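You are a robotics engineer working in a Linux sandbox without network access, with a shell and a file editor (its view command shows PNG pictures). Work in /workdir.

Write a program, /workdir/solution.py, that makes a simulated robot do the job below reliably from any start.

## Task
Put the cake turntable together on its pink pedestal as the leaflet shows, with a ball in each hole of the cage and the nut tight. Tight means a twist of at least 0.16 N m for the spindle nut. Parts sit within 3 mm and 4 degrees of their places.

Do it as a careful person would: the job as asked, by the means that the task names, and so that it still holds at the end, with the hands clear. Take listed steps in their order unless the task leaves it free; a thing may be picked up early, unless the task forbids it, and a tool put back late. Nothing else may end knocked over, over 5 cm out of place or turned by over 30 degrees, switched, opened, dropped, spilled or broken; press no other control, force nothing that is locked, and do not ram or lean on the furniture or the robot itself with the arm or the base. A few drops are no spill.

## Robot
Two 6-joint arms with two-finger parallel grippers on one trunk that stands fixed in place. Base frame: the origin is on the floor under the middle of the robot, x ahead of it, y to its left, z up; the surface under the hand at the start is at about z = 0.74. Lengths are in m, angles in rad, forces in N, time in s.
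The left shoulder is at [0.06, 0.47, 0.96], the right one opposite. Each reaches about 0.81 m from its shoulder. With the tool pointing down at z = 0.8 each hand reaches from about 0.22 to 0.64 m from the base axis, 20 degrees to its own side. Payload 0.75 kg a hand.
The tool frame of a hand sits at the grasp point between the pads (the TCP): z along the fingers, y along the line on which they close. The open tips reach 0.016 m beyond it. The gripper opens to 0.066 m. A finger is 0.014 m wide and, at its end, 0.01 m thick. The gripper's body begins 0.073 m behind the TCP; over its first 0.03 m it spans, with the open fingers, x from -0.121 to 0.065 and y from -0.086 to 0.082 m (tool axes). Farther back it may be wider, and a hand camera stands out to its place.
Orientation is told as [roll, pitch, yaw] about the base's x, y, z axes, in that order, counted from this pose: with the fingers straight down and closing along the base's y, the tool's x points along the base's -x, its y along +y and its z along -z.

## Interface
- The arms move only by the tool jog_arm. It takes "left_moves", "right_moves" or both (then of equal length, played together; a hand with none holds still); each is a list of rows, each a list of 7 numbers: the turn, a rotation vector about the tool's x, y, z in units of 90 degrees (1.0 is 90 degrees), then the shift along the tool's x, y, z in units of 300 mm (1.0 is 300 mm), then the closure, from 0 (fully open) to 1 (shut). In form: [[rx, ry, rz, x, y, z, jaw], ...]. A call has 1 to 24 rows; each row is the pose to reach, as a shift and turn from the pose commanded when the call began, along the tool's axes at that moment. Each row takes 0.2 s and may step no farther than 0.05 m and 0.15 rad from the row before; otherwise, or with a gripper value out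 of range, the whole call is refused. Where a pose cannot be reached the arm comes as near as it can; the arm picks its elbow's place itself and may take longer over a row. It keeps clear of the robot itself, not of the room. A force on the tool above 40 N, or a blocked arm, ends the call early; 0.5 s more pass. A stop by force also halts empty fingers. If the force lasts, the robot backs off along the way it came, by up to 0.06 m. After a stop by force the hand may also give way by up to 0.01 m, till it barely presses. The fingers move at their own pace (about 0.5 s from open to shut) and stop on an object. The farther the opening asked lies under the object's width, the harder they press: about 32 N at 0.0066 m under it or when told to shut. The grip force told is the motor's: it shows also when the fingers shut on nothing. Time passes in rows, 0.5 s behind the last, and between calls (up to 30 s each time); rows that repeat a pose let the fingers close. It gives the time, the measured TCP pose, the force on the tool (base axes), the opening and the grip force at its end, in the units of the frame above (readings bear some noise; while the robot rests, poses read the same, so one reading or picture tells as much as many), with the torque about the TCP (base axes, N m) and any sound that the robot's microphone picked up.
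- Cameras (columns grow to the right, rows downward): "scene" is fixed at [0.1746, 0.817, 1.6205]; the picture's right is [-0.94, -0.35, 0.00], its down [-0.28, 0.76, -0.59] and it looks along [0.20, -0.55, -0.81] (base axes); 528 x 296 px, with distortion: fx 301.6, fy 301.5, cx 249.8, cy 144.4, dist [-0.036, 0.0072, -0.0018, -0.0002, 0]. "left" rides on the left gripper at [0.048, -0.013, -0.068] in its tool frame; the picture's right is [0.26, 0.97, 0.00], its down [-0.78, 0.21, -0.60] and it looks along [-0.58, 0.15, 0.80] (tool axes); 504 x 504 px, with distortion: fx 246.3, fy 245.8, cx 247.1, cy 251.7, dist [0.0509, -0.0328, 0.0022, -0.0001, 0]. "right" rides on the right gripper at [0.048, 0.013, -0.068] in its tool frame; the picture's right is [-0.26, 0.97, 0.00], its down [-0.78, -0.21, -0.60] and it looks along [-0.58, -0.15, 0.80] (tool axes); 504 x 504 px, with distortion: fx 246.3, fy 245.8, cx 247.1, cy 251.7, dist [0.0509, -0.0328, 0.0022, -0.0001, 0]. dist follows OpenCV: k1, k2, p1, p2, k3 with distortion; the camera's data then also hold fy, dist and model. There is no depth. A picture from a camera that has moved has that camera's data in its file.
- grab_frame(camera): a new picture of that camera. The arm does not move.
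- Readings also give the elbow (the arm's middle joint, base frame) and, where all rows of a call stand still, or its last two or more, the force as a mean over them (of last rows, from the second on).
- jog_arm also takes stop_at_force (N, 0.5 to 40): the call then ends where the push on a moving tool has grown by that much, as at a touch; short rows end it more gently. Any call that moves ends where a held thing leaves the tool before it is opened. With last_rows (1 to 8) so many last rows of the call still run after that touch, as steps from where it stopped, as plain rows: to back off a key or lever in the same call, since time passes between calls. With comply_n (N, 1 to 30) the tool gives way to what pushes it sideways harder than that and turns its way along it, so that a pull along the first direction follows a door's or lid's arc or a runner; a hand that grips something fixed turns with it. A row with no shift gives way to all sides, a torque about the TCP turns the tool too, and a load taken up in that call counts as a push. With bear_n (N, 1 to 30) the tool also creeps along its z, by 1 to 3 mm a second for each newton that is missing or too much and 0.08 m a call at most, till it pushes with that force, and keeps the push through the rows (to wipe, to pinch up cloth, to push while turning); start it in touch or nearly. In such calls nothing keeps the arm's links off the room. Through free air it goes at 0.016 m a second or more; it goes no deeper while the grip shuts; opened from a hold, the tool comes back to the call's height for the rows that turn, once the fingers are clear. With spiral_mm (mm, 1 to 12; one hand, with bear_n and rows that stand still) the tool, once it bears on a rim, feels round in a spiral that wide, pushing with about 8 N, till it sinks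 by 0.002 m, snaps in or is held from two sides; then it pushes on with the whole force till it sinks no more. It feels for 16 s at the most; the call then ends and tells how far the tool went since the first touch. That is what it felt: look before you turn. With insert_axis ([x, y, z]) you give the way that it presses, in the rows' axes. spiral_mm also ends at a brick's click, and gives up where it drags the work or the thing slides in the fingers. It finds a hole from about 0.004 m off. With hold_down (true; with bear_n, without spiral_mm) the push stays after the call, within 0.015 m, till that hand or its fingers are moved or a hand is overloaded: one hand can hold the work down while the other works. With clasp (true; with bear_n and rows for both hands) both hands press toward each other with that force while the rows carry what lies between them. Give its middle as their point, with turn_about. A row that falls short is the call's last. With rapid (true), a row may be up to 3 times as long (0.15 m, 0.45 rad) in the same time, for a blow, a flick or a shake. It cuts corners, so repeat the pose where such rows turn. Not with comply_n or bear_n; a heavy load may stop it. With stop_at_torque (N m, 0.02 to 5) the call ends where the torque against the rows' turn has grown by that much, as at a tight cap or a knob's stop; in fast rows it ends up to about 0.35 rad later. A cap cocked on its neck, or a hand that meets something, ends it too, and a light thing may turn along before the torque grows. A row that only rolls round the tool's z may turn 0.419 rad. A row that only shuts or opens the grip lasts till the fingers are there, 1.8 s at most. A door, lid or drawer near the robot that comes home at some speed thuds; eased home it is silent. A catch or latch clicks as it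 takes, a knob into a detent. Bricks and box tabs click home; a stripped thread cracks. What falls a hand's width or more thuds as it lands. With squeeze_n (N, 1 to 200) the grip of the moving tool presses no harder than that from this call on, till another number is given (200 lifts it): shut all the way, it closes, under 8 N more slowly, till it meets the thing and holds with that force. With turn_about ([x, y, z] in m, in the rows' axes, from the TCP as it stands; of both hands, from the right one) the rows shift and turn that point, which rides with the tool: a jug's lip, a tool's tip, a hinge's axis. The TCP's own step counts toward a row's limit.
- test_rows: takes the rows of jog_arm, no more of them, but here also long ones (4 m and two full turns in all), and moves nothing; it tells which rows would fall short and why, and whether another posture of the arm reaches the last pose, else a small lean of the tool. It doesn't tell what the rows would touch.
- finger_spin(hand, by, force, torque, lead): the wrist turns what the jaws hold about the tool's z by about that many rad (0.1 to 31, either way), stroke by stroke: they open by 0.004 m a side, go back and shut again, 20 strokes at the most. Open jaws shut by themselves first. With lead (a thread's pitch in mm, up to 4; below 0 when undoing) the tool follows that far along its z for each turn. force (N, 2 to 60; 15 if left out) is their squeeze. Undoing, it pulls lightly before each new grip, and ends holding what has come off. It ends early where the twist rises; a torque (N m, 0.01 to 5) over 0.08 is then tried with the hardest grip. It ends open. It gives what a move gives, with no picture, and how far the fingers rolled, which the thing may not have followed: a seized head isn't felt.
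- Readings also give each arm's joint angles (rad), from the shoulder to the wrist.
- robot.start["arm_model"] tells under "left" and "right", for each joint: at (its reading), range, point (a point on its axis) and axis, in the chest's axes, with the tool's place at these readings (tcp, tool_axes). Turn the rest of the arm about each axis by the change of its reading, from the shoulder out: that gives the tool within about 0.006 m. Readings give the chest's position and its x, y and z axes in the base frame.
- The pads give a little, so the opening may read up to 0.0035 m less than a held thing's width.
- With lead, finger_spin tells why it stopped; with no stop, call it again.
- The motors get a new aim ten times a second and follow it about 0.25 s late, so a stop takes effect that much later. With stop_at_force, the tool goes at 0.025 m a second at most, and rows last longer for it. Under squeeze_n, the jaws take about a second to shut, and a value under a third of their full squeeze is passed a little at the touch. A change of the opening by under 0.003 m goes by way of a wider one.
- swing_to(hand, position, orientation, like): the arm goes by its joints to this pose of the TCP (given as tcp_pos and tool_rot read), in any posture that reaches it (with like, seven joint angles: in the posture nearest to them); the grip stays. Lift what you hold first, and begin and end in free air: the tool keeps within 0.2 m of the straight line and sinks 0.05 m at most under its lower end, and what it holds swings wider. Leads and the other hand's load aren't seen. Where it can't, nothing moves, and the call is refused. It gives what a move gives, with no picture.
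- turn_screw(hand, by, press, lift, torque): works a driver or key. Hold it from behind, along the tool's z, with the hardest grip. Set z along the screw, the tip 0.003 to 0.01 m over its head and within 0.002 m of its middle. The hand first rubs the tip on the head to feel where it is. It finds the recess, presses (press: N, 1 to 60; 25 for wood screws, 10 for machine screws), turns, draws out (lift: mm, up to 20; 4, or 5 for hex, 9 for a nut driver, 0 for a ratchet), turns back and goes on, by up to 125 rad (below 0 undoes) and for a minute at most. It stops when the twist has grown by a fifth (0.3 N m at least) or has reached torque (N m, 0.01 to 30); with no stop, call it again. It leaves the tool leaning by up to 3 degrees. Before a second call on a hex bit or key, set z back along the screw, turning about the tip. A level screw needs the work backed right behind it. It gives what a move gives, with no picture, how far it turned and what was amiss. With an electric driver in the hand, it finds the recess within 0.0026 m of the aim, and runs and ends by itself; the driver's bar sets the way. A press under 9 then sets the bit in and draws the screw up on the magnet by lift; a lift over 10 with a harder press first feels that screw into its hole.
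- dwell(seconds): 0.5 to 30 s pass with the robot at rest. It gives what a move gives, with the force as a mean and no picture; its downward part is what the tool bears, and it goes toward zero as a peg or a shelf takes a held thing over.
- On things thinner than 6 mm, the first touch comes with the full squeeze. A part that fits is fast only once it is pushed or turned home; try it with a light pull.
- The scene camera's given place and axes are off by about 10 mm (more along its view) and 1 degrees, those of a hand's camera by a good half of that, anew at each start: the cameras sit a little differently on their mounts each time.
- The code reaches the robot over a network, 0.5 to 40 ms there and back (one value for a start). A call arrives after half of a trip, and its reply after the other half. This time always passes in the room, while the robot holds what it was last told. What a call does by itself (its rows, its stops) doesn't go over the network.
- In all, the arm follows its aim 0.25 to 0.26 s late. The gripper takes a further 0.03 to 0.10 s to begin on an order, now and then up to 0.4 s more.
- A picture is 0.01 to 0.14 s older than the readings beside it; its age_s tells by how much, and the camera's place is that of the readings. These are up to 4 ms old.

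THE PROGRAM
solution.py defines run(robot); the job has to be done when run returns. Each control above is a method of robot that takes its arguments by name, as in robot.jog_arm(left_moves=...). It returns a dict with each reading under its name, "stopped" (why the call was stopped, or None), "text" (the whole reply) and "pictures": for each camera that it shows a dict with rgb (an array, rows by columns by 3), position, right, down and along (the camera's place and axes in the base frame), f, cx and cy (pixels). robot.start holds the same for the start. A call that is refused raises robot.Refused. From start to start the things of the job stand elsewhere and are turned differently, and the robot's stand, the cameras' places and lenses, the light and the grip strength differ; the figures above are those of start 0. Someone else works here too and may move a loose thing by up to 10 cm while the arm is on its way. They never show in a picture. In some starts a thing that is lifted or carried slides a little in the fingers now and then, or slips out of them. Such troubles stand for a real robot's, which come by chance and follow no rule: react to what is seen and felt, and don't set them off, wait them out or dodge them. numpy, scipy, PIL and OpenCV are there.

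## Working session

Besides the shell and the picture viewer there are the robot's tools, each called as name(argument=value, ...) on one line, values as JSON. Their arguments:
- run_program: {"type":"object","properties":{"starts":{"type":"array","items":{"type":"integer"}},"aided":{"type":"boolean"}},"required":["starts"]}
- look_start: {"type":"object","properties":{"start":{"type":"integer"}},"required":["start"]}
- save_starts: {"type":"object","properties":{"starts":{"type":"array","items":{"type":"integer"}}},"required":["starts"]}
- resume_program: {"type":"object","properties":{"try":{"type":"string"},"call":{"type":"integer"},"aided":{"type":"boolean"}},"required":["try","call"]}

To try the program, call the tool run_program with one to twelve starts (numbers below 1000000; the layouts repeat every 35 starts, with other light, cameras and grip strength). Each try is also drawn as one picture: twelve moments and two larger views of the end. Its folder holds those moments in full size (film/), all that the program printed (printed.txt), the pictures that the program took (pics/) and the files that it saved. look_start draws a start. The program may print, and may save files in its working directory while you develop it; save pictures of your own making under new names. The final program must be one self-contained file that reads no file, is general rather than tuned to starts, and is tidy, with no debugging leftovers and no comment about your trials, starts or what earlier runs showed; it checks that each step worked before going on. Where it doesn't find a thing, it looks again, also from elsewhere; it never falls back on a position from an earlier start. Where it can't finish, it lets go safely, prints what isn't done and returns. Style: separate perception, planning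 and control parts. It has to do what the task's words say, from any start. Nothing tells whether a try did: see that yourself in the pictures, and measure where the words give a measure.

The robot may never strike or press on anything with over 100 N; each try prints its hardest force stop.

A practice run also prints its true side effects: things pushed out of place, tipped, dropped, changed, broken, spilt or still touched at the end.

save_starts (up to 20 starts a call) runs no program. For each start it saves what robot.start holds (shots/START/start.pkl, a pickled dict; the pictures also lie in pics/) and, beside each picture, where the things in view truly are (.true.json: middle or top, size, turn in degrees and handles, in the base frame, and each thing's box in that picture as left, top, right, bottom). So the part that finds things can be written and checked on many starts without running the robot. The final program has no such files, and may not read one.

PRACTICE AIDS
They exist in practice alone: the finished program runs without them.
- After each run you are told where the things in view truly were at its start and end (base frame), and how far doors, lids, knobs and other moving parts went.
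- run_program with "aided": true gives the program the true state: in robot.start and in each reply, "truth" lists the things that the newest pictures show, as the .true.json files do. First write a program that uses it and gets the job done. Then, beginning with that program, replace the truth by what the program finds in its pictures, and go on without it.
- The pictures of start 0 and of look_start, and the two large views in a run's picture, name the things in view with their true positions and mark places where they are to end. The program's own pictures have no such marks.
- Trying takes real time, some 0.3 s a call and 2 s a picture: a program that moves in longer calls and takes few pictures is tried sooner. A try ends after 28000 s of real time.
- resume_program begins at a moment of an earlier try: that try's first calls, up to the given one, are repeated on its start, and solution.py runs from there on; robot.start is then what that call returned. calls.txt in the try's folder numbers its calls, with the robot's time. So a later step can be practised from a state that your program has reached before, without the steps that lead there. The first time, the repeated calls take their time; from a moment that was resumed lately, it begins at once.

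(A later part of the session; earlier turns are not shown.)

```bash
cd /workdir; cat src/a_geometry.py; cat src/c_planning.py
```

```text
"""Puts the cake turntable together: bush, cage, six balls, disc, nut and platter, in that order.

The joint readings are some degrees off, so each arm is first calibrated with its own camera. Every
part is then found by fitting its outline to the pictures, and is measured again once it is held.

Parts of this file: geometry, perception, planning, control, and the job itself.
Poses are 4 x 4 matrices in the base frame; lengths are in m and angles in rad.
"""
import copy
import functools
import itertools
from dataclasses import dataclass

import cv2
import numpy as np
from scipy.optimize import least_squares
from scipy.spatial.transform import Rotation

# ======================================================================================================
# Geometry
# ======================================================================================================

TABLE = 0.740
STAND = np.array([0.168, 0.62, 0.88])  # the front, side and top of the robot's own stand
DOWN = np.diag([-1.0, 1.0, -1.0])
UP = np.array([0.0, 0.0, 1.0])
norm = np.linalg.norm
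inv = np.linalg.inv


class Trouble(Exception):
    """A step could not be done."""


def rot_y(angle):
    c, s = np.cos(angle), np.sin(angle)
    return np.array([[c, 0, s], [0, 1, 0], [-s, 0, c]])


def rot_z(angle):
    c, s = np.cos(angle), np.sin(angle)
    return np.array([[c, -s, 0], [s, c, 0], [0, 0, 1]])


def pose(position=(0, 0, 0), rotation=np.eye(3)):
    matrix = np.eye(4)
    matrix[:3, :3], matrix[:3, 3] = rotation, position
    return matrix


def twist(six):
    """The pose made of a shift and a rotation vector."""
    return pose(six[:3], cv2.Rodrigues(np.array(six[3:6], float))[0])


def untwist(matrix):
    return np.r_[matrix[:3, 3], Rotation.from_matrix(matrix[:3, :3]).as_rotvec()]


def apply(matrix, points):
    return np.asarray(points) @ matrix[:3, :3].T + matrix[:3, 3]


def shifted(matrix, by):
    return pose(matrix[:3, 3] + by, matrix[:3, :3])


def attitude(heading, lean=0.0, roll=0.0):
    """A tool that points down, leaned toward the heading and then rolled about its own axis."""
    return rot_z(heading) @ rot_y(-lean) @ DOWN @ rot_z(roll)


def unit(vectors):
    return vectors / (norm(vectors, axis=-1, keepdims=True) + 1e-12)


def compass(count, first=0.0):
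    """Level unit vectors, evenly spread."""
    angles = first + np.arange(count) * 2 * np.pi / count
    return np.c_[np.cos(angles), np.sin(angles), np.zeros(count)]


class Kinematics:
    """One arm's chain, and how far its true joint angles lie from the ones it reports."""

    UPPER, FORE, HAND = np.array([0.0595, 0.0, 0.3]), 0.3, 0.1997
    LOW = np.array([-2.9, -1.7, 0.5, -2.9, 0.15, -2.9])
    HIGH = np.array([2.9, 1.17, 3.0, 2.9, 2.1, 2.9])

    def __init__(self, shoulder, sign):
        self.shoulder, self.sign = np.array(shoulder, float), sign
        self.errors = np.zeros(12)  # six joint offsets, three kinds of give, a shift of the shoulder

    def forward(self, joints):
        rotation = rot_z(self.sign * joints[0]) @ rot_y(joints[1])
        elbow = self.shoulder + rotation @ self.UPPER
        rotation = rotation @ rot_y(joints[2])
        wrist = elbow + self.FORE * rotation[:, 2]
        rotation = rotation @ rot_z(self.sign * joints[3]) @ rot_y(joints[4]) @ rot_z(self.sign * joints[5])
        return pose(wrist + self.HAND * rotation[:, 2], rotation)

    def inverse(self, tool):
        """Joint angles with the elbow up and the wrist bent forward, or None beyond the reach."""
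        wrist = tool[:3, 3] - self.HAND * tool[:3, 2] - self.shoulder
        upper, crank = norm(self.UPPER), np.arctan2(self.UPPER[0], self.UPPER[2])
        cosine = (wrist @ wrist - upper ** 2 - self.FORE ** 2) / (2 * upper * self.FORE)
        if abs(cosine) > 1:
            return None
        bend, waist = np.arccos(cosine), np.arctan2(wrist[1], wrist[0])
        lift = np.arctan2(norm(wrist[:2]), wrist[2]) - np.arctan2(self.FORE * np.sin(bend), upper + self.FORE * cosine)
        rest = (rot_z(waist) @ rot_y(lift + bend)).T @ tool[:3, :3]
        return np.array([self.sign * waist, lift - crank, bend + crank, self.sign * np.arctan2(rest[1, 2], rest[0, 2]),
                         np.arccos(np.clip(rest[2, 2], -1, 1)), self.sign * np.arctan2(rest[2, 1], -rest[2, 0])])

    @staticmethod
    def levers(joints):
        """How strongly the arm's own weight bears on each joint."""
        fore, (sin_roll, sin_bend), (cos_roll, cos_bend) = joints[1] + joints[2], np.sin(joints[3:5]), np.cos(joints[3:5])
        return np.array([0, np.sin(joints[1] + 0.2) + np.sin(fore), np.sin(fore), -np.sin(fore) * sin_bend * sin_roll,
                         np.sin(fore) * cos_bend + np.cos(fore) * sin_bend * cos_roll, 0])

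    def slip(self, joints, errors):
        """True minus reported angles: an offset of each joint, and some give under the weight."""
        return errors[:6] + errors[[6, 6, 7, 8, 8, 8]] * self.levers(joints)

    def true_pose(self, joints, errors=None):
        errors = self.errors if errors is None else errors
        return shifted(self.forward(joints + self.slip(joints, errors)), errors[9:12])

    def joints_for(self, tool):
        """The reported angles at which the tool truly stands at this pose, or None."""
        true = self.inverse(shifted(tool, -self.errors[9:]))
        if true is None:
            return None
        return true - self.slip(true - self.slip(true, self.errors), self.errors)

    def reaches(self, tool):
        joints = self.joints_for(tool)
        return joints is not None and (joints > self.LOW).all() and (joints < self.HIGH).all()

    def heading_to(self, point):
        return np.arctan2(point[1] - self.shoulder[1], point[0] - self.shoulder[0])

    def between(self, first, last, share):
        """Joint angles part of the way along a straight line of the tool."""
        joints = first + share * (last - first)
        place = (1 - share) * self.forward(first)[:3, 3] + share * self.forward(last)[:3, 3]
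        straight = self.inverse(pose(place, self.forward(joints)[:3, :3]))
        return joints if straight is None else straight


# ======================================================================================================
# Planning
# ======================================================================================================

@dataclass
class Grip:
    """How a part is taken from above: which point of its axis goes to which point between the fingers."""
    height: float
    between: tuple
    ground: float  # the face under the fingertips
    width: float
    opening: float


GRIPS = {
    PEDESTAL: Grip(0.068, (0.003, 0, FINGER_TIP), RACE, 0.010, 0.036),
    BUSH: Grip(0.022, (0.003, 0, FINGER_TIP), 0.0, 0.018, 0.040),
    CAGE: Grip(0.0095, (0.003, 0, FINGER_TIP), CAGE_PLATE, 0.0295, 0.048),
    BALL: Grip(0.0095, (0.0005, 0, 0.0085), 0.0, 0.019, 0.034),
    DISC: Grip(0.008, (0.003, 0, FINGER_TIP), 0.0053, 0.040, 0.058),
    NUT: Grip(0.003, (0, 0, FINGER_TIP), 0.0, 0.028, 0.044),
}
LEANS = (0.0, 0.08, 0.16, 0.24, 0.32, 0.4, 0.48, 0.56, 0.64, 0.72, 0.8)
SLIDES = (0.0, -0.0035, 0.0035)  # a ball beside a tray's rim is taken off the middle of the pads
PACES = {BALL: 0.012, PLATTER: 0.02}  # these are carried more slowly than the rest
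OPEN = 0.066
UPRIGHT_REACH = 0.575  # how far from the shoulder an upright hand works with ease
STROKE = 2.7  # the wrist's roll to either side
TIGHT, FIRM = 0.33, 0.2  # N m; the nut must stand the first twist once, or the second one over four steps
SIDEWAYS = np.array([[0.0, 0, 1], [1, 0, 0], [0, 1, 0]])  # a level tool that points along x and closes up and down


@functools.lru_cache(64)
def finger_points(width):
    return np.array([[x, side * (width / 2 + y), FINGER_TIP - back]
                     for side in (1, -1) for back in (0, 0.01, 0.022, 0.036, 0.052, 0.07)
                     for x in np.linspace(min(-0.008, FINGER_BACK - 0.35 * back), FINGER_FRONT + 0.21 * back, 3)
                     for y in (0.095 * back, max(0.01, 0.003 + 0.42 * back))])


def body_points():
    rail = itertools.product((-0.035, 0, 0.035), np.linspace(-0.086, 0.086, 9), (-0.073, -0.103))
    cameras = itertools.product((-0.121, -0.09, -0.06, 0.05, 0.065), (-0.035, -0.012, 0.012, 0.035), (-0.066, -0.1, -0.13))
    wrist = [radius * way + back * UP for way in compass(8) for radius, back in ((0.045, -0.14), (0.045, -0.2), (0.022, -0.24))]
    return np.array([*rail, *cameras, *wrist])


BODY = body_points()


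def surface_points(shape):
    return np.array([radius * way + height * UP for radius, bottom, top in shape.bodies
                     for height in (bottom, top) for way in compass(8 + int(radius * 300))])


def clearance(points, things):
    """The least distance from the points to any of the things."""
    middle = points.mean(0)
    reach = norm(points - middle, axis=1).max() + 0.28
    return min([thing.distance(points).min() for thing in things if norm(thing.spot - middle) < reach], default=1.0)


def from_stand(points):
    return (np.c_[points[:, 0], abs(points[:, 1:])] - STAND).max(1).min()


def headroom(points, things):
    """How far the points are from the things, the table and the robot's stand."""
    return min(clearance(points, things), points[:, 2].min() - TABLE, from_stand(points))


def grasp_pose(shape, spot, rotation):
    """The tool's pose for taking a part that stands at the spot."""
    grip = GRIPS[shape]
    tool = pose(spot + grip.height * UP - rotation @ grip.between, rotation)
    lowest = apply(tool, finger_points(grip.opening))[:, 2].min()
    return shifted(tool, max(0, spot[2] + grip.ground + 0.0015 - lowest) * UP)


def stance_cost(chain, tool, grip, things, limit=np.inf):
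    """How poor a pose is for fine work with a straight way up from it; infinite if unusable or over the limit."""
    if not chain.reaches(tool):
        return np.inf
    joints = chain.joints_for(tool)
    strain = 2 * max(0, 0.55 - joints[4]) + 4 * max(0, 0.9 - joints[2]) + 0.03 * joints[5] ** 2 + 0.1 * joints[3] ** 2
    if strain > limit or not chain.reaches(shifted(tool, 0.016 * UP)):
        return np.inf
    housing = headroom(apply(tool, BODY), things)
    fingers = clearance(apply(tool, np.r_[finger_points(grip.opening), finger_points(grip.width)]), things)
    if fingers < -0.004 or housing < 0.002:
        return np.inf
    crowding = max(0, 1 - fingers / 0.008) ** 2 + max(0, 1 - housing / 0.025) ** 2
    crowding += 3 * norm(tool[:2, 2]) * (fingers < 0)  # only upright fingers can grip while they rest on a rim
    return crowding + strain + (not chain.reaches(shifted(tool, 0.05 * UP)))


def lean_cost(lean):
    return 2.5 * lean ** 2 + 0.3 * lean


def best_grasp(chain, shape, spot, things, leans=LEANS, slides=(0.0,)):
    """The cost and pose of the best way to close the fingers round a part at the spot."""
    best = (np.inf, None)
    for lean, slide, turn in itertools.product(leans, slides, np.arange(-10, 11) * np.pi / 12):
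        cost = lean_cost(lean) + 30 * abs(slide)
        if cost < best[0]:
            rotation = attitude(chain.heading_to(spot) + turn, lean)
            tool = grasp_pose(shape, spot + slide * rotation[:, 0] * [1, 1, 0], rotation)
            cost += stance_cost(chain, tool, GRIPS[shape], things, best[0] - cost)
            best = (cost, tool) if cost < best[0] else best
    return best


def best_placing(chain, held, spot, grip, things):
    """The cost and tool pose for standing a round part upright on a spot; held is its pose in the hand."""
    tools = [pose(spot, rot_z(turn)) @ inv(held) for turn in np.arange(36) * np.pi / 18]
    return min(((stance_cost(chain, tool, grip, things), tool) for tool in tools), key=lambda option: option[0])


def best_righting(chain, thing, spot, things):
    """The cost and grasp for a bush on its side: leaned along it, so that the opposite lean stands it up."""
    options, grip = [(np.inf, None)], GRIPS[BUSH]
    for place in (thing.place, BUSH.turned_over(thing.place)):
        heading = np.arctan2(-place[1, 2], -place[0, 2])
        for lean, roll in itertools.product(np.arange(0.35, 0.86, 0.07), (0, np.pi)):
            rotation = attitude(heading, lean, roll)
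            tool = pose(apply(place, 0.028 * UP) - rotation @ [0, 0, 0.004], rotation)
            lowest = apply(tool, finger_points(grip.opening))[:, 2].min()
            tool = shifted(tool, (place[2, 3] - BUSH.radius + 0.001 - lowest) * UP)
            cost = stance_cost(chain, tool, grip, things)
            if np.isfinite(cost):
                blind = 2 * (roll > 0 and spot[2] > TABLE + TRAY_RIM)  # the camera would end beneath the hand
                cost += best_placing(chain, inv(tool) @ place, spot, grip, things)[0] + blind + abs(lean - 0.7) - 0.7
                options.append((cost, tool))
    return min(options, key=lambda option: option[0])


def best_transfer(chain, thing, spot, things, leans=LEANS):
    """The cost and the grasp with which one arm can take a part and stand it on the spot."""
    others = [other for other in things if other is not thing]
    if thing.lying:
        return best_righting(chain, thing, spot, others)
    if thing.shape is BALL or (thing.shape is NUT and spot[2] > TABLE + RACE):  # these need not arrive quite upright
        slides = SLIDES if thing.shape is BALL else (0.0,)
        cost, tool = best_grasp(chain, thing.shape, thing.spot, others, leans, slides)
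        return cost + best_grasp(chain, thing.shape, spot, others)[0], tool
    best = (np.inf, None)
    for lean in leans:
        if lean_cost(lean) > best[0]:
            break
        cost, tool = best_grasp(chain, thing.shape, thing.spot, others, [lean])
        if tool is not None:
            cost += best_placing(chain, inv(tool) @ pose(thing.spot), spot, GRIPS[thing.shape], others)[0]
            best = min(best, (cost, tool), key=lambda option: option[0])
    return best


def free_spots(shape, things):
    """Level spots among the things, and how much room a part would have on each; it may overhang a tray's rim."""
    spots = np.stack(np.meshgrid(np.arange(0.25, 0.6, 0.01), np.arange(-0.25, 0.8, 0.01), TABLE), -1).reshape(-1, 3)
    ground = [apply(thing.place, [*(TRAY_HALF * corner), 0]) for thing in things if thing.shape is TRAY
              for corner in itertools.product((1, -1), repeat=2)] + [thing.spot for thing in things]
    hull, foot = cv2.convexHull(np.float32(ground)[:, :2].copy()), shape.bodies[0][0]
    rooms = [[cv2.pointPolygonTest(hull, (float(x), float(y)), True) - foot for x, y, _ in spots]]
    rooms += [thing.distance(spots + 0.008 * UP, True) - (foot if thing.shape is TRAY else shape.radius)
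              for thing in things]
    spots[:, 2] = [floor_at(spot, things) for spot in spots]
    return spots, np.min(rooms, 0)


def relay_spots(thing, giver, taker, things):
    """Spots where one arm can set a part down for the other, best first."""
    spots, room = free_spots(thing.shape, [other for other in things if other is not thing])
    strain = [np.maximum(norm((spots - chain.shoulder)[:, :2], axis=1) - 0.55, 0) for chain in (giver, taker)]
    costs = strain[0] + 2 * strain[1] + 2 * np.maximum(0.03 - room, 0) + 0.02 * norm(spots - thing.spot, axis=1)
    costs += (0.1 if thing.shape is BALL else 0.02) * (spots[:, 2] == TABLE)
    return [spots[index] for index in np.argsort(costs) if room[index] > 0.005][:40:8]


def free_shifts(chain, things):
    """Free shifts of the turntable, the short ones first, and how far from the shoulder each one leaves it."""
    spot = next(thing.spot for thing in things if thing.shape is PEDESTAL)
    loose = [thing for thing in things if not thing.fitted]
    for shift in (length * way for length in (0.02, 0.035, 0.045, 0.06, 0.08) for way in compass(24)):
        passed = spot + 0.004 * UP + np.outer([0.6, 1], shift)
        if min(thing.distance(passed, True).min() for thing in loose) > PEDESTAL.radius + 0.006:
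            yield shift, norm((spot + shift - chain.shoulder)[:2])


def shift_nearer(chain, spot, things):
    """How to slide the turntable if the arm cannot stand upright over it with a bent elbow; else None."""
    def cost(option):
        return option[1] + 3 * max(0, option[1] - 0.605) + 2 * max(0, norm(option[0]) - 0.035)

    distance = norm((spot - chain.shoulder)[:2])
    shift, nearer = min(free_shifts(chain, things), key=cost, default=(None, distance))
    return shift if distance > max(UPRIGHT_REACH, nearer + 0.01) else None


def shift_clear(chain, things, wanted, cost_with):
    """How to slide the turntable out of the way to a wanted thing, at a cost that depends on the others; or None."""
    options = []
    for shift, distance in free_shifts(chain, things):
        cost = 40 * max(0, norm(shift) - 0.035) + 60 * max(0, distance - UPRIGHT_REACH)
        if cost < min((option[0] for option in options), default=np.inf) and distance < 0.61:
            moved = [Thing(thing.shape, shifted(thing.place, shift * thing.fitted), thing.fitted)
                     for thing in things if thing is not wanted]
            options.append((cost + cost_with(moved), shift))
    cost, shift = min(options, key=lambda option: option[0], default=(np.inf, None))
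    return shift if np.isfinite(cost) else None


def nut_attitude(chain, spot, roll):
    """A tool that points down over the spot, as straight as the reach allows, its last joint near the given angle."""
    options = [attitude(chain.heading_to(spot), lean, chain.sign * roll) for lean in np.arange(0, 0.09, 0.01)]
    return next((option for option in options if chain.reaches(grasp_pose(NUT, spot + 0.022 * UP, option))), options[-1])


def rim_grasp(spot, bearing, dip, depth):
    """The open hand round the platter's rim, the lower finger just under the skirt and in by the depth."""
    rotation = rot_z(bearing) @ rot_y(dip) @ SIDEWAYS
    skirt = spot + rot_z(bearing) @ [RIM[0], 0, SKIRT]
    return pose(skirt - rotation @ [0.003, 0.003 - OPEN / 2, FINGER_TIP - depth], rotation)


def hanging(depth):
    """The pinched platter's pose in the hand: it droops about its skirt till it rests on the lower fingertip."""
    rotation = SIDEWAYS.T @ rot_y(np.arctan2(0.0085, depth))
    return pose([0.003, 0.001, FINGER_TIP - depth - 0.002] - rotation @ RIM, rotation)


def platter_hold(held, peg, engaged, bearing, things):
    """The tool's pose with the socket this far over a peg's top, as level as the gripper's body allows."""
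    for tilt in np.arange(0, 0.45, 0.015):
        rotation = rot_z(bearing) @ rot_y(tilt)
        tool = pose(peg - engaged * (rotation[:, 2] if engaged > 0 else UP), rotation) @ inv(held)
        if headroom(apply(tool, BODY), things) > 0.006:
            return tool
    return None


def platter_lift(held, spot, bearing, things):
    """Poses that draw the platter off its post, or up from the tray, with the post's top on the socket's axis."""
    post = SOCKET_DEPTH if spot[2] > TABLE + 0.015 else 0.0
    first = max(0, TABLE + 0.026 - spot[2])
    return [platter_hold(held, spot + post * UP, post - first - rise, bearing, things) for rise in (0, 0.012, 0.024, 0.045)]


def platter_release(held, hub, bearing):
    """The poses in which the hand lets the seated platter go, and in which it is out from under the skirt."""
    pinch, level = apply(held, RIM), rot_z(bearing) @ rot_y(-0.03) @ SIDEWAYS
    tool = pose(hub + (PLATTER_SEAT - HUB_TOP) * UP + rot_z(bearing) @ RIM - level @ pinch, level)
    return [tool, shifted(tool, rot_z(bearing) @ [pinch[2] - FINGER_TIP - 0.016, 0, 0])]


def sideways_cost(chain, tools, things):
    """How poor a run of sideways poses is; infinite if one of them cannot be used."""
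    if any(tool is None or not chain.reaches(tool) for tool in tools):
        return np.inf
    bodies, joints = [apply(tool, BODY) for tool in tools], np.array([chain.joints_for(tool) for tool in tools])
    guard = min(from_stand(apply(chain.forward(angles), BODY)) for angles in joints)  # the robot goes by its readings
    if min(guard, *(headroom(body, things) for body in bodies)) < 0.004:
        return np.inf
    strain = np.maximum(0.5 - np.minimum(joints - chain.LOW, chain.HIGH - joints), 0).max(0).sum()
    raised = [thing for thing in things if thing.shape is not TRAY]
    return strain + max(0, 1 - min(guard, *(clearance(body, raised) for body in bodies)) / 0.04) ** 2


def best_platter_placing(chain, held, hub, side, things):
    """The cost and bearing for lowering the platter on the hub, the hand coming from the given side."""
    options = []
    for bearing in chain.heading_to(hub) + side * np.arange(0.3, 2.0, 0.1):
        tools = [platter_hold(held, hub, engaged, bearing, things) for engaged in (-0.04, HUB_TOP - PLATTER_SEAT)]
        if tools[1] is not None:
            tilt = np.arccos(min(1, (tools[1] @ held)[2, 2]))
            options.append((sideways_cost(chain, tools + platter_release(held, hub, bearing), things) + 3 * tilt, bearing))
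    return min(options, default=(np.inf, 0.0))


def rim_way(spot, bearing, dip, depth, things):
    """The hand's way to the platter's rim, and with the platter on into free air."""
    tool = rim_grasp(spot, bearing, dip, depth)
    return [tool @ pose([0, 0, -depth - 0.02]), tool, *platter_lift(hanging(depth), spot, bearing, things)]


def best_rim_way(chain, spot, side, dip, depth, things):
    """The cost and bearing of the best way to the rim of a platter on the spot, from the given side."""
    options = [(np.inf, 0.0)]
    for bearing in chain.heading_to(spot) + side * np.arange(0.5, 1.9, 0.15):
        tool = rim_grasp(spot, bearing, dip, depth)
        ends = [tool, tool @ pose([0, 0, -depth - 0.02])]
        fingers = min(clearance(apply(end, finger_points(OPEN)), things) for end in ends)
        if fingers > 0.002 and np.isfinite(sideways_cost(chain, ends, things)):
            outlying = max(0, apply(tool, -0.2 * UP)[1] - spot[1] - 0.15)
            way = rim_way(spot, bearing, dip, depth, things)
            options.append((sideways_cost(chain, way, things) + 3 * outlying, bearing))
    return min(options)


def best_rim_grasp(chain, spot, hub, gap, things):
    """The side, bearing, dip and depth of the best pinch on the platter, given the gap under its skirt.

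    The deeper the pinch, the less the platter droops."""
    options = []
    for side in (1, -1):
        later, _ = best_platter_placing(chain, hanging(0.025), hub, side, things)
        for dip in np.arange(0.25, 0.62, 0.05):
            depth = min(0.042, (gap - 0.002 - 0.013 * np.cos(dip)) / np.sin(dip))
            cost, bearing = best_rim_way(chain, spot, side, dip, depth, things)
            options.append((later + cost + dip - 30 * depth, side, bearing, dip, depth))
    cost, *grasp = min(options)
    if not np.isfinite(cost):
        raise Trouble("there is no room to take the platter by its rim")
    return grasp


def parking(chain, origin, side, dip, depth, things):
    """A free spot for the pinched platter, well away from its origin, and the hand's way there."""
    spots, room = free_spots(PLATTER, things)
    costs = 30 * np.maximum(0.02 - room, 0) + 10 * abs(norm(spots - origin, axis=1) - 0.23)
    options = [(*best_rim_way(chain, spots[index], side, dip, depth, things), index)
               for index in [index for index in np.argsort(costs) if room[index] > 0.006][:150:5]]
    cost, bearing, index = min(options, key=lambda option: option[0] + costs[option[2]], default=(np.inf, 0, 0))
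    if not np.isfinite(cost):
        raise Trouble("there is no room to set the platter aside")
    return spots[index], rim_way(spots[index], bearing, dip, depth, things)


def within_reach(chain, tool):
    """The pose itself, or the nearest one toward the shoulder that the arm reaches."""
    inward = unit((chain.shoulder - tool[:3, 3]) * [1, 1, 0])
    options = (shifted(tool, way * inward) for way in np.arange(0, 0.2, 0.005))
    return next((option for option in options if chain.reaches(option)), tool)


def route(chain, start, end, points, things):
    """Poses that lead up, across and down to the end, as low as keeps the points clear of everything."""
    best = (-np.inf, [end])
    for direct, inward, rise in itertools.product((False, True), (0.0, 0.08, -0.06), (0.0, 0.025, 0.05, 0.08, 0.12)):
        level = max(start[2, 3], end[2, 3]) + rise
        corners = [within_reach(chain, shifted(tool, [-inward, 0, level - tool[2, 3]])) for tool in (start, end)]
        corners[0] = start if direct else corners[0]
        if not all(corner is start or chain.reaches(corner) for corner in corners):
            continue
        first, last = map(chain.joints_for, corners)
        count = 3 + int(norm(end[:3, 3] - start[:3, 3]) / 0.015 + abs(last - first).max() / 0.12)
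        swept = [apply(chain.true_pose(chain.between(first, last, share)), points) for share in np.linspace(0, 1, count)]
        room = min(headroom(cloud, things) for cloud in swept)
        way = [corner for corner, tool in zip(corners, (start, end)) if norm(corner - tool) > 0.003] + [end]
        if room > 0.016:
            return way
        best = max(best, (room, way), key=lambda option: option[0])
    if best[0] < 0:
        raise Trouble("there is no clear way for the hand")
    return best[1]


def viewpoint(chain, target, turn=0.0, lean=0.0, distance=0.17):
    """A pose in which the tool points at the target from a distance, leaned more if the reach asks it."""
    for more in np.arange(0, 0.7, 0.07):
        rotation = rot_z(chain.heading_to(target)) @ rot_y(-more) @ attitude(turn, lean)
        tool = pose(target - distance * rotation[:, 2], rotation)
        if chain.reaches(tool):
            return tool
    return None
```

```bash
cd /workdir; sed -n 1,420p src/b_perception.py
```

```text
# ======================================================================================================
# Perception
# ======================================================================================================

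class Shape:
    """A part as the camera sees it: edges and round bodies about an origin in the middle of its foot.

    Bodies are cylinders (radius, bottom, top). A cue names the colour on the inner side of an outline;
    a hint names what must show near the part's middle for a spot to be worth a closer look.
    """

    def __init__(self, name, bodies=(), hint=None):
        self.name, self.bodies, self.hint = name, list(bodies), hint
        self.edges, self.walls, self.sphere = [], [], 0.0

    def edge(self, points, tangents, faces, cue, crease):
        """Edge points between two faces; they show as an outline, or also as a crease."""
        spread = [np.broadcast_to(np.array(item, float), np.shape(points)) for item in (points, tangents, *faces)]
        self.edges.append((*spread, cue, crease))
        return self

    def rim(self, radius, height, lid=1, cue=None, crease=False, hole=False, at=(0, 0), count=None):
        around = compass(count or int(np.clip(radius * 1500, 20, 96)))
        return self.edge(np.r_[at, height] + radius * around, np.cross(UP, around),
                         (-around if hole else around, lid * UP), cue, crease)

    def drum(self, radius, bottom, top, cue=None, **options):
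        if top - bottom > 0.6 * radius and not options:
            self.walls.append((radius, bottom, top, cue))
        return self.rim(radius, top, 1, cue, **options).rim(radius, bottom, -1, cue, **options)

    def bore(self, radius, height, at=(0, 0)):
        return self.rim(radius, height, crease=True, hole=True, at=at)

    def plate(self, radius, bottom, top, cue):
        return self.rim(radius, top, 1, cue, crease=True).rim(radius, bottom, -1, cue)

    def line(self, start, end, outward, cue=None, count=16):
        points = np.linspace(start, end, count)
        return self.edge(points, unit(points[-1] - points[0]), (outward, outward), cue, None)

    def ball(self, radius):
        self.sphere = radius
        return self

    def add(self, other, lift=0.0):
        """Takes in the edges of another part that stands higher by the lift."""
        self.edges += [(points + lift * UP, *rest) for points, *rest in other.edges]
        self.walls += [(radius, bottom + lift, top + lift, cue) for radius, bottom, top, cue in other.walls]
        return self

    def outline(self, eye, every=1):
        """Yields points, unit steps outward across the sight line, which points show, and the cue."""
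        eye = eye[..., None, :]
        for points, tangents, first, second, cue, crease in self.edges:
            points, tangents, first, second = (item[::every] for item in (points, tangents, first, second))
            sight = eye - points
            faces = (sight * first).sum(-1) > 0, (sight * second).sum(-1) > 0
            across = unit(np.cross(tangents, sight))
            across *= np.sign((across * (first + second)).sum(-1, keepdims=True) + 1e-9)
            shows = faces[0] | faces[1] if crease else faces[0] ^ faces[1]
            yield points + 0 * sight, across, shows | (crease is None), cue
        for radius, bottom, top, cue in self.walls:
            heights = np.linspace(bottom, top, int((top - bottom) / 0.0025) + 2)[1:-1][::every]
            graze = np.arccos(np.minimum(1, radius / (norm(eye[..., :2], axis=-1) + 1e-9)))
            angles = np.arctan2(eye[..., 1], eye[..., 0]) + graze * np.repeat([1, -1], len(heights))
            across = np.stack([np.cos(angles), np.sin(angles), 0 * angles], -1)
            yield radius * across + np.tile(heights, 2)[:, None] * UP, across, graze + 0 * angles > 0.2, cue
        if self.sphere:
            sight, around = eye - self.sphere * UP, compass(32 // every)
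            level = unit(np.cross(sight, [0.02, 0.03, 1.0]))
            across = around[:, :1] * level + around[:, 1:2] * np.cross(unit(sight), level)
            reach = self.sphere / np.sqrt(1 - self.sphere ** 2 / (sight ** 2).sum(-1, keepdims=True))
            yield self.sphere * UP + reach * across, across, np.ones(across.shape[:-1], bool), None

    def hides(self, points, eye, shrink=0.0006):
        """Which points lie behind one of the bodies."""
        sight, hidden = eye - points, np.zeros(points.shape[:-1], bool)
        climb = np.where(abs(sight[..., 2]) < 1e-9, 1e-9, sight[..., 2])
        nearest = -(points[..., :2] * sight[..., :2]).sum(-1) / ((sight[..., :2] ** 2).sum(-1) + 1e-12)
        for radius, bottom, top in self.bodies:
            ends = np.clip([(height - points[..., 2]) / climb for height in (bottom + shrink, top - shrink)], 0, 1)
            passing = points[..., :2] + np.clip(nearest, ends.min(0), ends.max(0))[..., None] * sight[..., :2]
            hidden |= (ends[0] != ends[1]) & (norm(passing, axis=-1) < radius - shrink)
        return hidden

    def turned_over(self, place):
        return place @ pose(self.height * UP, rot_y(np.pi))

    @property
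    def radius(self):
        return max((body[0] for body in self.bodies), default=0.15)

    @property
    def height(self):
        return max((body[2] for body in self.bodies), default=0.0)


# Heights above the pedestal's foot.
RACE, DISC_SEAT, PLATTER_SEAT, HUB_TOP, SHOULDER = 0.0543, 0.0733, 0.0786, 0.0943, 0.095
NUT_SEAT, NUT_START, THREAD_TOP = 0.0975, 0.1057, 0.109
PITCH = 0.00125
CAGE_PLATE, POCKETS = 0.008, 0.047 * compass(6)
SKIRT, SOCKET_DEPTH, RIM = 0.025, 0.034, np.array([-0.11, 0.0, 0.032])
TRAY_FLOOR, TRAY_RIM, TRAY_HALF, POST_SPOT = 0.004, 0.012, np.array([0.17, 0.14]), np.array([0.045, 0.0, 0.004])
LEAFLET_HALF, LEAFLET_TOP = 0.21, np.array([0.193, 0.0, 0.265])
WORK_AREA = np.array([[0.2, -0.55], [0.78, 0.95]])

BASE = Shape("base").rim(0.085, 0.0078, cue="pink", crease=True)
PEDESTAL = Shape("pedestal", [(0.085, 0, 0.0078), (0.0645, 0.047, RACE), (0.005, RACE, THREAD_TOP)])
PEDESTAL.add(BASE).rim(0.06425, RACE, cue="grey", crease=True)
BUSH = Shape("bush", [(0.009, 0, 0.041)], "brass").drum(0.009, 0.0005, 0.0402, "yellow")
CAGE = Shape("cage", [(0.064, 0.003, CAGE_PLATE), (0.0147, 0, 0.018)]).plate(0.064, 0.003, CAGE_PLATE, "green")
CAGE_HOLES = Shape("holes", CAGE.bodies).add(CAGE)
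for pocket in POCKETS:
    CAGE_HOLES.bore(0.0101, CAGE_PLATE, pocket[:2])
CAGE.bore(0.0095, 0.018)
BALL = Shape("ball", [(0.0095, 0, 0.019)], "glint").ball(0.0095)
DISC = Shape("disc", [(0.064, 0, 0.0053), (0.02, 0.0053, 0.021)]).drum(0.064, 0, 0.0053, "dark").bore(0.0094, 0.021)
NUT = Shape("nut", [(0.014, 0, 0.0115), (0.0122, 0.0115, 0.013)], "brass").drum(0.0137, 0.001, 0.0114, "yellow")
NUT.bore(0.0042, 0.013)
PLATTER = Shape("platter", [(0.0343, 0, SKIRT), (0.11, SKIRT, 0.039)]).rim(0.11, 0.039, cue="white", crease=True)
SOCKET = Shape("socket", [(0.0343, 0, SOCKET_DEPTH), (0.11, SOCKET_DEPTH, 0.039)])
SOCKET.rim(0.0343, 0, -1, crease=True).walls.append((0.0343, 0, SKIRT, None))
PLATTER_SIDE = Shape("platter's side", SOCKET.bodies).add(SOCKET)
PLATTER_SIDE.rim(0.11, 0.039, crease=True, count=300).rim(0.11, SKIRT, -1, crease=True, count=240)
HUB = Shape("hub").rim(0.064, 0.0053, crease=True)
HUB.walls.append((0.02, 0.0053, 0.018, None))
POST = Shape("post", [(0.02, 0, 0.06)])


def tray_shape():
    shape = Shape("tray")
    for normal in compass(4):
        middle, along = np.r_[TRAY_HALF, 0] * normal + TRAY_RIM * UP, np.r_[TRAY_HALF - 0.025, 0] * np.cross(UP, normal)
        shape.line(middle - along, middle + along, normal, "grey", 24)
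    return shape


def leaflet_shape():
    half = np.array([0, LEAFLET_HALF, 0])
    shape = Shape("leaflet").line(-half, half, -LEAFLET_TOP, "white", 40)
    return shape.line(half, half + LEAFLET_TOP / 2, half, "white").line(-half, LEAFLET_TOP / 2 - half, -half, "white")


TRAY, LEAFLET = tray_shape(), leaflet_shape()

FINGER_TIP, FINGER_FRONT, FINGER_BACK = 0.0152, 0.008, -0.0016


def finger_corners(side, width):
    """A finger's two corners at the tip, and the ways in which its outline runs back from them."""
    near, far = (np.array([x, side * width / 2, FINGER_TIP]) for x in (FINGER_FRONT, FINGER_BACK))
    return near, far, np.array([0.209, side * 0.414, -1]), np.array([-0.350, side * 0.0953, -1])


def fingers_shape(width):
    shape = Shape("fingers")
    for side in (1, -1):
        near, far, near_way, far_way = finger_corners(side, width)
        back = near + [0, side * 0.0026, 0]
        shape.line(0.85 * near + 0.15 * far, 0.15 * near + 0.85 * far, [0, -side, 1], "dark", 8)
        shape.line(far + 0.003 * far_way, far + 0.05 * far_way, [-1, -side, 0], "dark", 24)
        shape.line(back + 0.003 * near_way, back + 0.036 * near_way, [1, side * 0.3, 1], "dark", 20)
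    return shape


@dataclass(eq=False)
class Thing:
    """Something in the room, where it was last seen, and whether it is built into the turntable."""
    shape: Shape
    place: np.ndarray
    fitted: bool = False

    @property
    def spot(self):
        return self.place[:3, 3]

    @property
    def lying(self):
        return self.place[2, 2] < 0.5

    def hides(self, points, eye):
        inward = inv(self.place)
        return self.shape.hides(apply(inward, points), apply(inward, eye), -0.0015)

    def distance(self, points, footprint=False):
        """How far the points are from it, or from the ground that it takes up."""
        x, y, z = np.moveaxis(apply(inv(self.place), points), -1, 0)
        if self.shape is LEAFLET:
            slope = unit(LEAFLET_TOP)
            return np.max([z * slope[0] - x * slope[2], abs(y) - LEAFLET_HALF, z - LEAFLET_TOP[2]], 0)
        if self.shape is TRAY:
            beyond = np.stack([abs(x), abs(y)], -1) - TRAY_HALF
            outside = norm(np.maximum(beyond, 0), axis=-1) + np.minimum(beyond.max(-1), 0)
            rim = np.maximum(abs(outside + 0.004) - 0.004, z - TRAY_RIM)
            return rim if footprint else np.minimum(rim, np.maximum(outside, z - TRAY_FLOOR + 0.004))
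        if footprint:
            return np.hypot(x, y) - self.shape.bodies[0][0]
        gaps = [(np.hypot(x, y) - radius, np.maximum(bottom - z, z - top)) for radius, bottom, top in self.shape.bodies]
        return np.min([np.hypot(*np.maximum(gap, 0)) + np.minimum(np.maximum(*gap), 0) for gap in gaps], 0)


def sample(image, pixels):
    flat = np.asarray(pixels, np.float32).reshape(-1, 2)
    rows = np.concatenate([flat, np.zeros((256 - len(flat) % 256, 2), np.float32)]).reshape(-1, 256, 2)
    values = cv2.remap(image, rows, None, cv2.INTER_LINEAR, borderMode=cv2.BORDER_REPLICATE)
    return values.reshape(-1, *image.shape[2:])[:len(flat)].reshape(pixels.shape[:-1] + image.shape[2:])


class Camera:
    """A hand's camera: its lens, where it truly sits on the hand, and its colour cast."""

    WOOD = np.array([1.0, 0.775, 0.5])

    def __init__(self, shot, chain, joints):
        self.chain = chain
        self.focus, self.centre = np.array([shot["f"], shot["fy"]]), np.array([shot["cx"], shot["cy"]])
        self.distortion = np.array(shot["dist"], float)
        self.told = inv(chain.forward(joints)) @ self.place_of(shot)
        self.mount = self.by_fingers = self.told
        self.gains = np.ones(3, np.float32)

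    @staticmethod
    def place_of(shot):
        axes = np.array([shot["right"], shot["down"], shot["along"]]).T
        return pose(shot["position"], Rotation.from_matrix(axes).as_matrix())

    def project(self, points):
        depth = np.maximum(points[..., 2], 1e-4)
        x, y = points[..., 0] / depth, points[..., 1] / depth
        k1, k2, p1, p2, k3 = self.distortion
        square = np.minimum(x * x + y * y, 2.5)
        radial = 1 + square * (k1 + square * (k2 + square * k3))
        radial, mixed = radial + 2 * np.clip(p1 * y + p2 * x, -0.1, 0.1), square[..., None] * [p2, p1]
        return (np.stack([x * radial, y * radial], -1) + mixed) * self.focus + self.centre

    def balance(self, images):
        """Sets the gains so that the table's wood has the same hue in every light."""
        colours = np.concatenate([image[:220:4, ::4].reshape(-1, 3) for image in images]).astype(float)
        colours = colours[(colours[:, 0] > 50) & (colours[:, 0] < 245)]
        hues = colours / colours[:, :1]
        wood = (hues[:, 2] < 0.72 * hues[:, 1]) & (hues[:, 2] > 0.15) & (hues[:, 1] > 0.5) & (hues[:, 1] < 0.9)
        if wood.sum() > 200:
            self.gains = (self.WOOD / np.median(hues[wood], 0)).astype(np.float32)


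class Picture:
    """A picture of a hand's camera, with the arm's posture and what the hand itself covers."""

    def __init__(self, camera, shot, width):
        self.camera, self.raw, self.width = camera, shot["rgb"], width
        self.joints = camera.chain.inverse(camera.place_of(shot) @ inv(camera.told))

    @property
    def tool(self):
        return self.camera.chain.true_pose(self.joints)

    @property
    def place(self):
        return self.tool @ self.camera.mount

    @functools.lru_cache(24)
    def layer(self, name):
        """The colours, a colour cue, or the pixels in which the room cannot be seen."""
        return np.float32(self.covered() if name == "covered" else self.tint(name))

    def tint(self, name):
        if name == "colour":
            return cv2.GaussianBlur(self.raw.astype(np.float32) * self.camera.gains, (0, 0), 0.7)
        colour = self.layer("colour")
        red, green, blue = cv2.split(colour)
        light = (red + green + blue) / 3 + 8
        if name == "pink":
            return np.clip(((red + blue) / 2 - green) / light * 5, 0, 1)
        if name == "green":
            return np.log(np.maximum(green - np.maximum(red, blue), 0) + 0.1 * light + 3) * 0.7
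        if name == "yellow":
            glare = np.clip(np.minimum(np.minimum(red, green / self.camera.gains[1]) - 215, green - blue) / 20, 0, 1)
            return np.maximum(3 * glare, 5 * (np.minimum(green, red * 0.95) - blue) / (green + 6))
        if name == "brass":
            return cv2.dilate(self.layer("yellow"), np.ones((15, 15))) > 2.5
        if name == "glint":
            peaks = cv2.morphologyEx(np.log(light), cv2.MORPH_TOPHAT, np.ones((11, 11)))
            return cv2.dilate(peaks, np.ones((21, 21))) > 0.12
        if name == "grey":
            return np.clip(1.4 - (red - np.minimum(green, blue)) / light * 3, 0, 1)
        if name == "white":
            return 2 * np.log(blue + 8)
        return -2 * np.log(light)

    def covered(self):
        mask = np.ones(self.raw.shape[:2], np.uint8)
        mask[4:-4, 4:-4] = 0
        for side in (1, -1):
            near, far, near_way, far_way = finger_corners(side, self.width)
            back = near + [0, side * 0.0026, 0]
            chain = [far + length * far_way for length in (0.075, 0.06, 0.04, 0.02, 0)] + [near]
            chain += [back + length * near_way for length in (0, 0.015, 0.03)]
            pixels = self.camera.project(apply(inv(self.camera.mount), np.array(chain)))
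            edge = np.sign(pixels[-1, 0] - pixels[5, 0]) * 2000
            rise = min(0, (pixels[-1, 1] - pixels[-2, 1]) / abs(pixels[-1, 0] - pixels[-2, 0]))
            corners = [pixels[-1] + [edge, 2000 * rise], [edge, 2000], [pixels[0, 0], 2000]]
            cv2.fillPoly(mask, [np.int32(np.vstack([pixels, corners]).round())], 1)
        return cv2.dilate(mask, np.ones((7, 7), np.uint8))

    def clear(self, pixels):
        return sample(self.layer("covered"), pixels) < 0.5

    def trace(self, pixels, normals, cue, reach):
        """How far along each normal the best edge lies, in pixels, and whether there is one."""
        steps = np.arange(-reach - 2, reach + 2.01, 0.5)
        lines = pixels[:, None] + steps[:, None] * normals[:, None]
        colours, steps = sample(self.layer("colour"), lines), steps[4:-4]
        slope = norm(colours[:, 5:-3] - colours[:, 3:-5], axis=2)
        score = slope / np.sqrt(colours[:, 4:-4].mean(2) + 10) * np.exp(-0.7 * (steps / reach) ** 2)
        if cue:
            level = sample(self.layer(cue), lines)
            score *= np.clip(3 * (level[:, :-8] - level[:, 8:]) - 0.15, 0, 1)
        score[:, 1:-1] *= (slope[:, 1:-1] >= slope[:, 2:]) & (slope[:, 1:-1] > slope[:, :-2])
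        score[:, [0, -1]] = 0
        rows, best = np.arange(len(pixels)), np.clip(score.argmax(1), 1, len(steps) - 2)
        before, peak, after = (slope[rows, best + step] for step in (-1, 0, 1))
        fine = np.clip(0.25 * (before - after) / np.minimum(before - 2 * peak + after, -1e-6), -0.5, 0.5)
        return steps[best] + fine, score[rows, best] > 0.3


@dataclass
class Fit:
    """Where a shape was found; the share of its visible outline that lies on edges tells how surely."""
    place: np.ndarray
    count: int
    visible: int
    weight: np.ndarray

    @property
    def share(self):
        return self.count / max(self.visible, 1)


WIDE = (12, 8, 5, 3, 2, 2)  # how many pixels away a fit seeks its edges, round by round


def measure(shape, place, picture, reach, blockers):
    """The outline's misses in pixels, how they change with the shape's pose, and which have an edge."""
    relative = inv(picture.place) @ place
    eye, parts = inv(relative)[:3, 3], [(np.zeros(0), np.zeros((0, 6)), np.zeros(0, bool))]
    for points, across, shows, cue in shape.outline(eye):
        pixels = picture.camera.project(apply(relative, points))
        shows = shows & (bool(shape.sphere) | ~shape.hides(points, eye))
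        if shape.name != "fingers":
            shows &= picture.clear(pixels)
        for blocker in blockers:
            shows &= ~blocker.hides(apply(place, points), apply(place, eye))
        if not shows.any():
            continue
        points, across, pixels = points[shows], across[shows], pixels[shows]
        moved = picture.camera.project(apply(relative, points[:, None] + 1e-5 * np.eye(3)))
        flow = (moved - pixels[:, None]) / 1e-5
        along = np.einsum("ni,nij->nj", np.cross(across, eye - points), flow)
        normals = unit(along[:, ::-1] * [1, -1])
        normals *= np.sign(np.einsum("ni,nij,nj->n", across, flow, normals))[:, None]
        pull = np.einsum("nij,nj->ni", flow, normals)
        misses, found = picture.trace(pixels, normals, cue, reach)
        parts.append((misses, np.c_[pull, np.cross(points, pull)], found))
    return [np.concatenate(column) for column in zip(*parts)]


def fit(shape, guess, pictures, doubt, reaches=(8, 5, 3, 2), blockers=()):
    """Moves the shape from a guess, uncertain by doubt in its own six axes, onto the pictures' edges."""
    place, prior = guess, np.diag(1 / np.square(doubt))
    for reach in reaches:
        misses, slopes, found = map(np.concatenate, zip(*(measure(shape, place, picture, reach, blockers)
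                                                          for picture in pictures)))
        drift, step = untwist(inv(guess) @ place), np.zeros(6)
        for scale in reach * np.array([1, 0.5, 0.3, 0.2, 0.2]):
            trust = found / (1 + ((misses - slopes @ step) / scale) ** 2) / max(1, reach / 2) ** 2
            weight = slopes.T @ (slopes * trust[:, None])
            step = np.linalg.solve(weight + prior, slopes.T @ (trust * misses) - prior @ drift)
        place = place @ twist(step)
    hits = found & (abs(misses - slopes @ step) < 0.8)
    return Fit(place, int(hits.sum()), len(hits), weight)


def outline_likeness(shape, picture, spots, rotation):
    """For each spot: how well the colours on both sides of the outline fit, and how much of it shows."""
    place = picture.place
    eyes, inward = np.float32((place[:3, 3] - spots) @ rotation), np.float32(rotation.T @ place[:3, :3])
    total, seen, whole = np.zeros((3, len(spots)))
    for points, across, shows, cue in shape.outline(eyes, 2):
        sight, offset = points - eyes[:, None], across * (0.002 if shape.radius < 0.03 else 0.007)
        inner, outer = (picture.camera.project((sight + way * offset) @ inward) for way in (-1, 1))
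        clear = shows & picture.clear(inner) & picture.clear(outer)
        if cue:
            contrast = sample(picture.layer(cue), inner) - sample(picture.layer(cue), outer)
            total += (np.clip(contrast / 0.7, -1, 1) * clear).sum(1)
            seen, whole = seen + clear.sum(1), whole + shows.sum(1)
    return total / np.maximum(seen, 1), seen / np.maximum(whole, 1)


def ball_rings(picture, spots, rings, count):
    """Pixels on rings about each ball; the inner ones follow the core, in which it mirrors the room."""
    inward, radius = inv(picture.place), BALL.sphere
    sight = apply(inward, spots + radius * UP)
    level, middle = unit(np.cross(sight, [0, 1, 0])), picture.camera.project(sight)
    axes = [(picture.camera.project(sight + radius * way) - picture.camera.project(sight - radius * way)) / 2
            for way in (level, np.cross(unit(sight), level))]
    rise = picture.camera.project(apply(inward, spots + 1.2 * radius * UP)) - middle
    rings = np.array(rings)[:, None, None]
    around = np.einsum("rai,inj->nraj", rings * compass(count)[:, :2], np.array(axes))
    return middle[:, None, None] + around + rise[:, None, None] * (rings < 0.8)


def ball_likeness(shape, picture, spots, rotation):
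    """A steel ball shows as a grey core with a glint, closed all round and not part of any bright line."""
    pixels = ball_rings(picture, spots, (0.15, 0.35, 0.55, 0.75, 0.95, 1.2, 1.5), 16)
    colours = sample(picture.layer("colour"), pixels) + 8
    logs, light = np.log(colours), np.log(colours.mean(-1))
```

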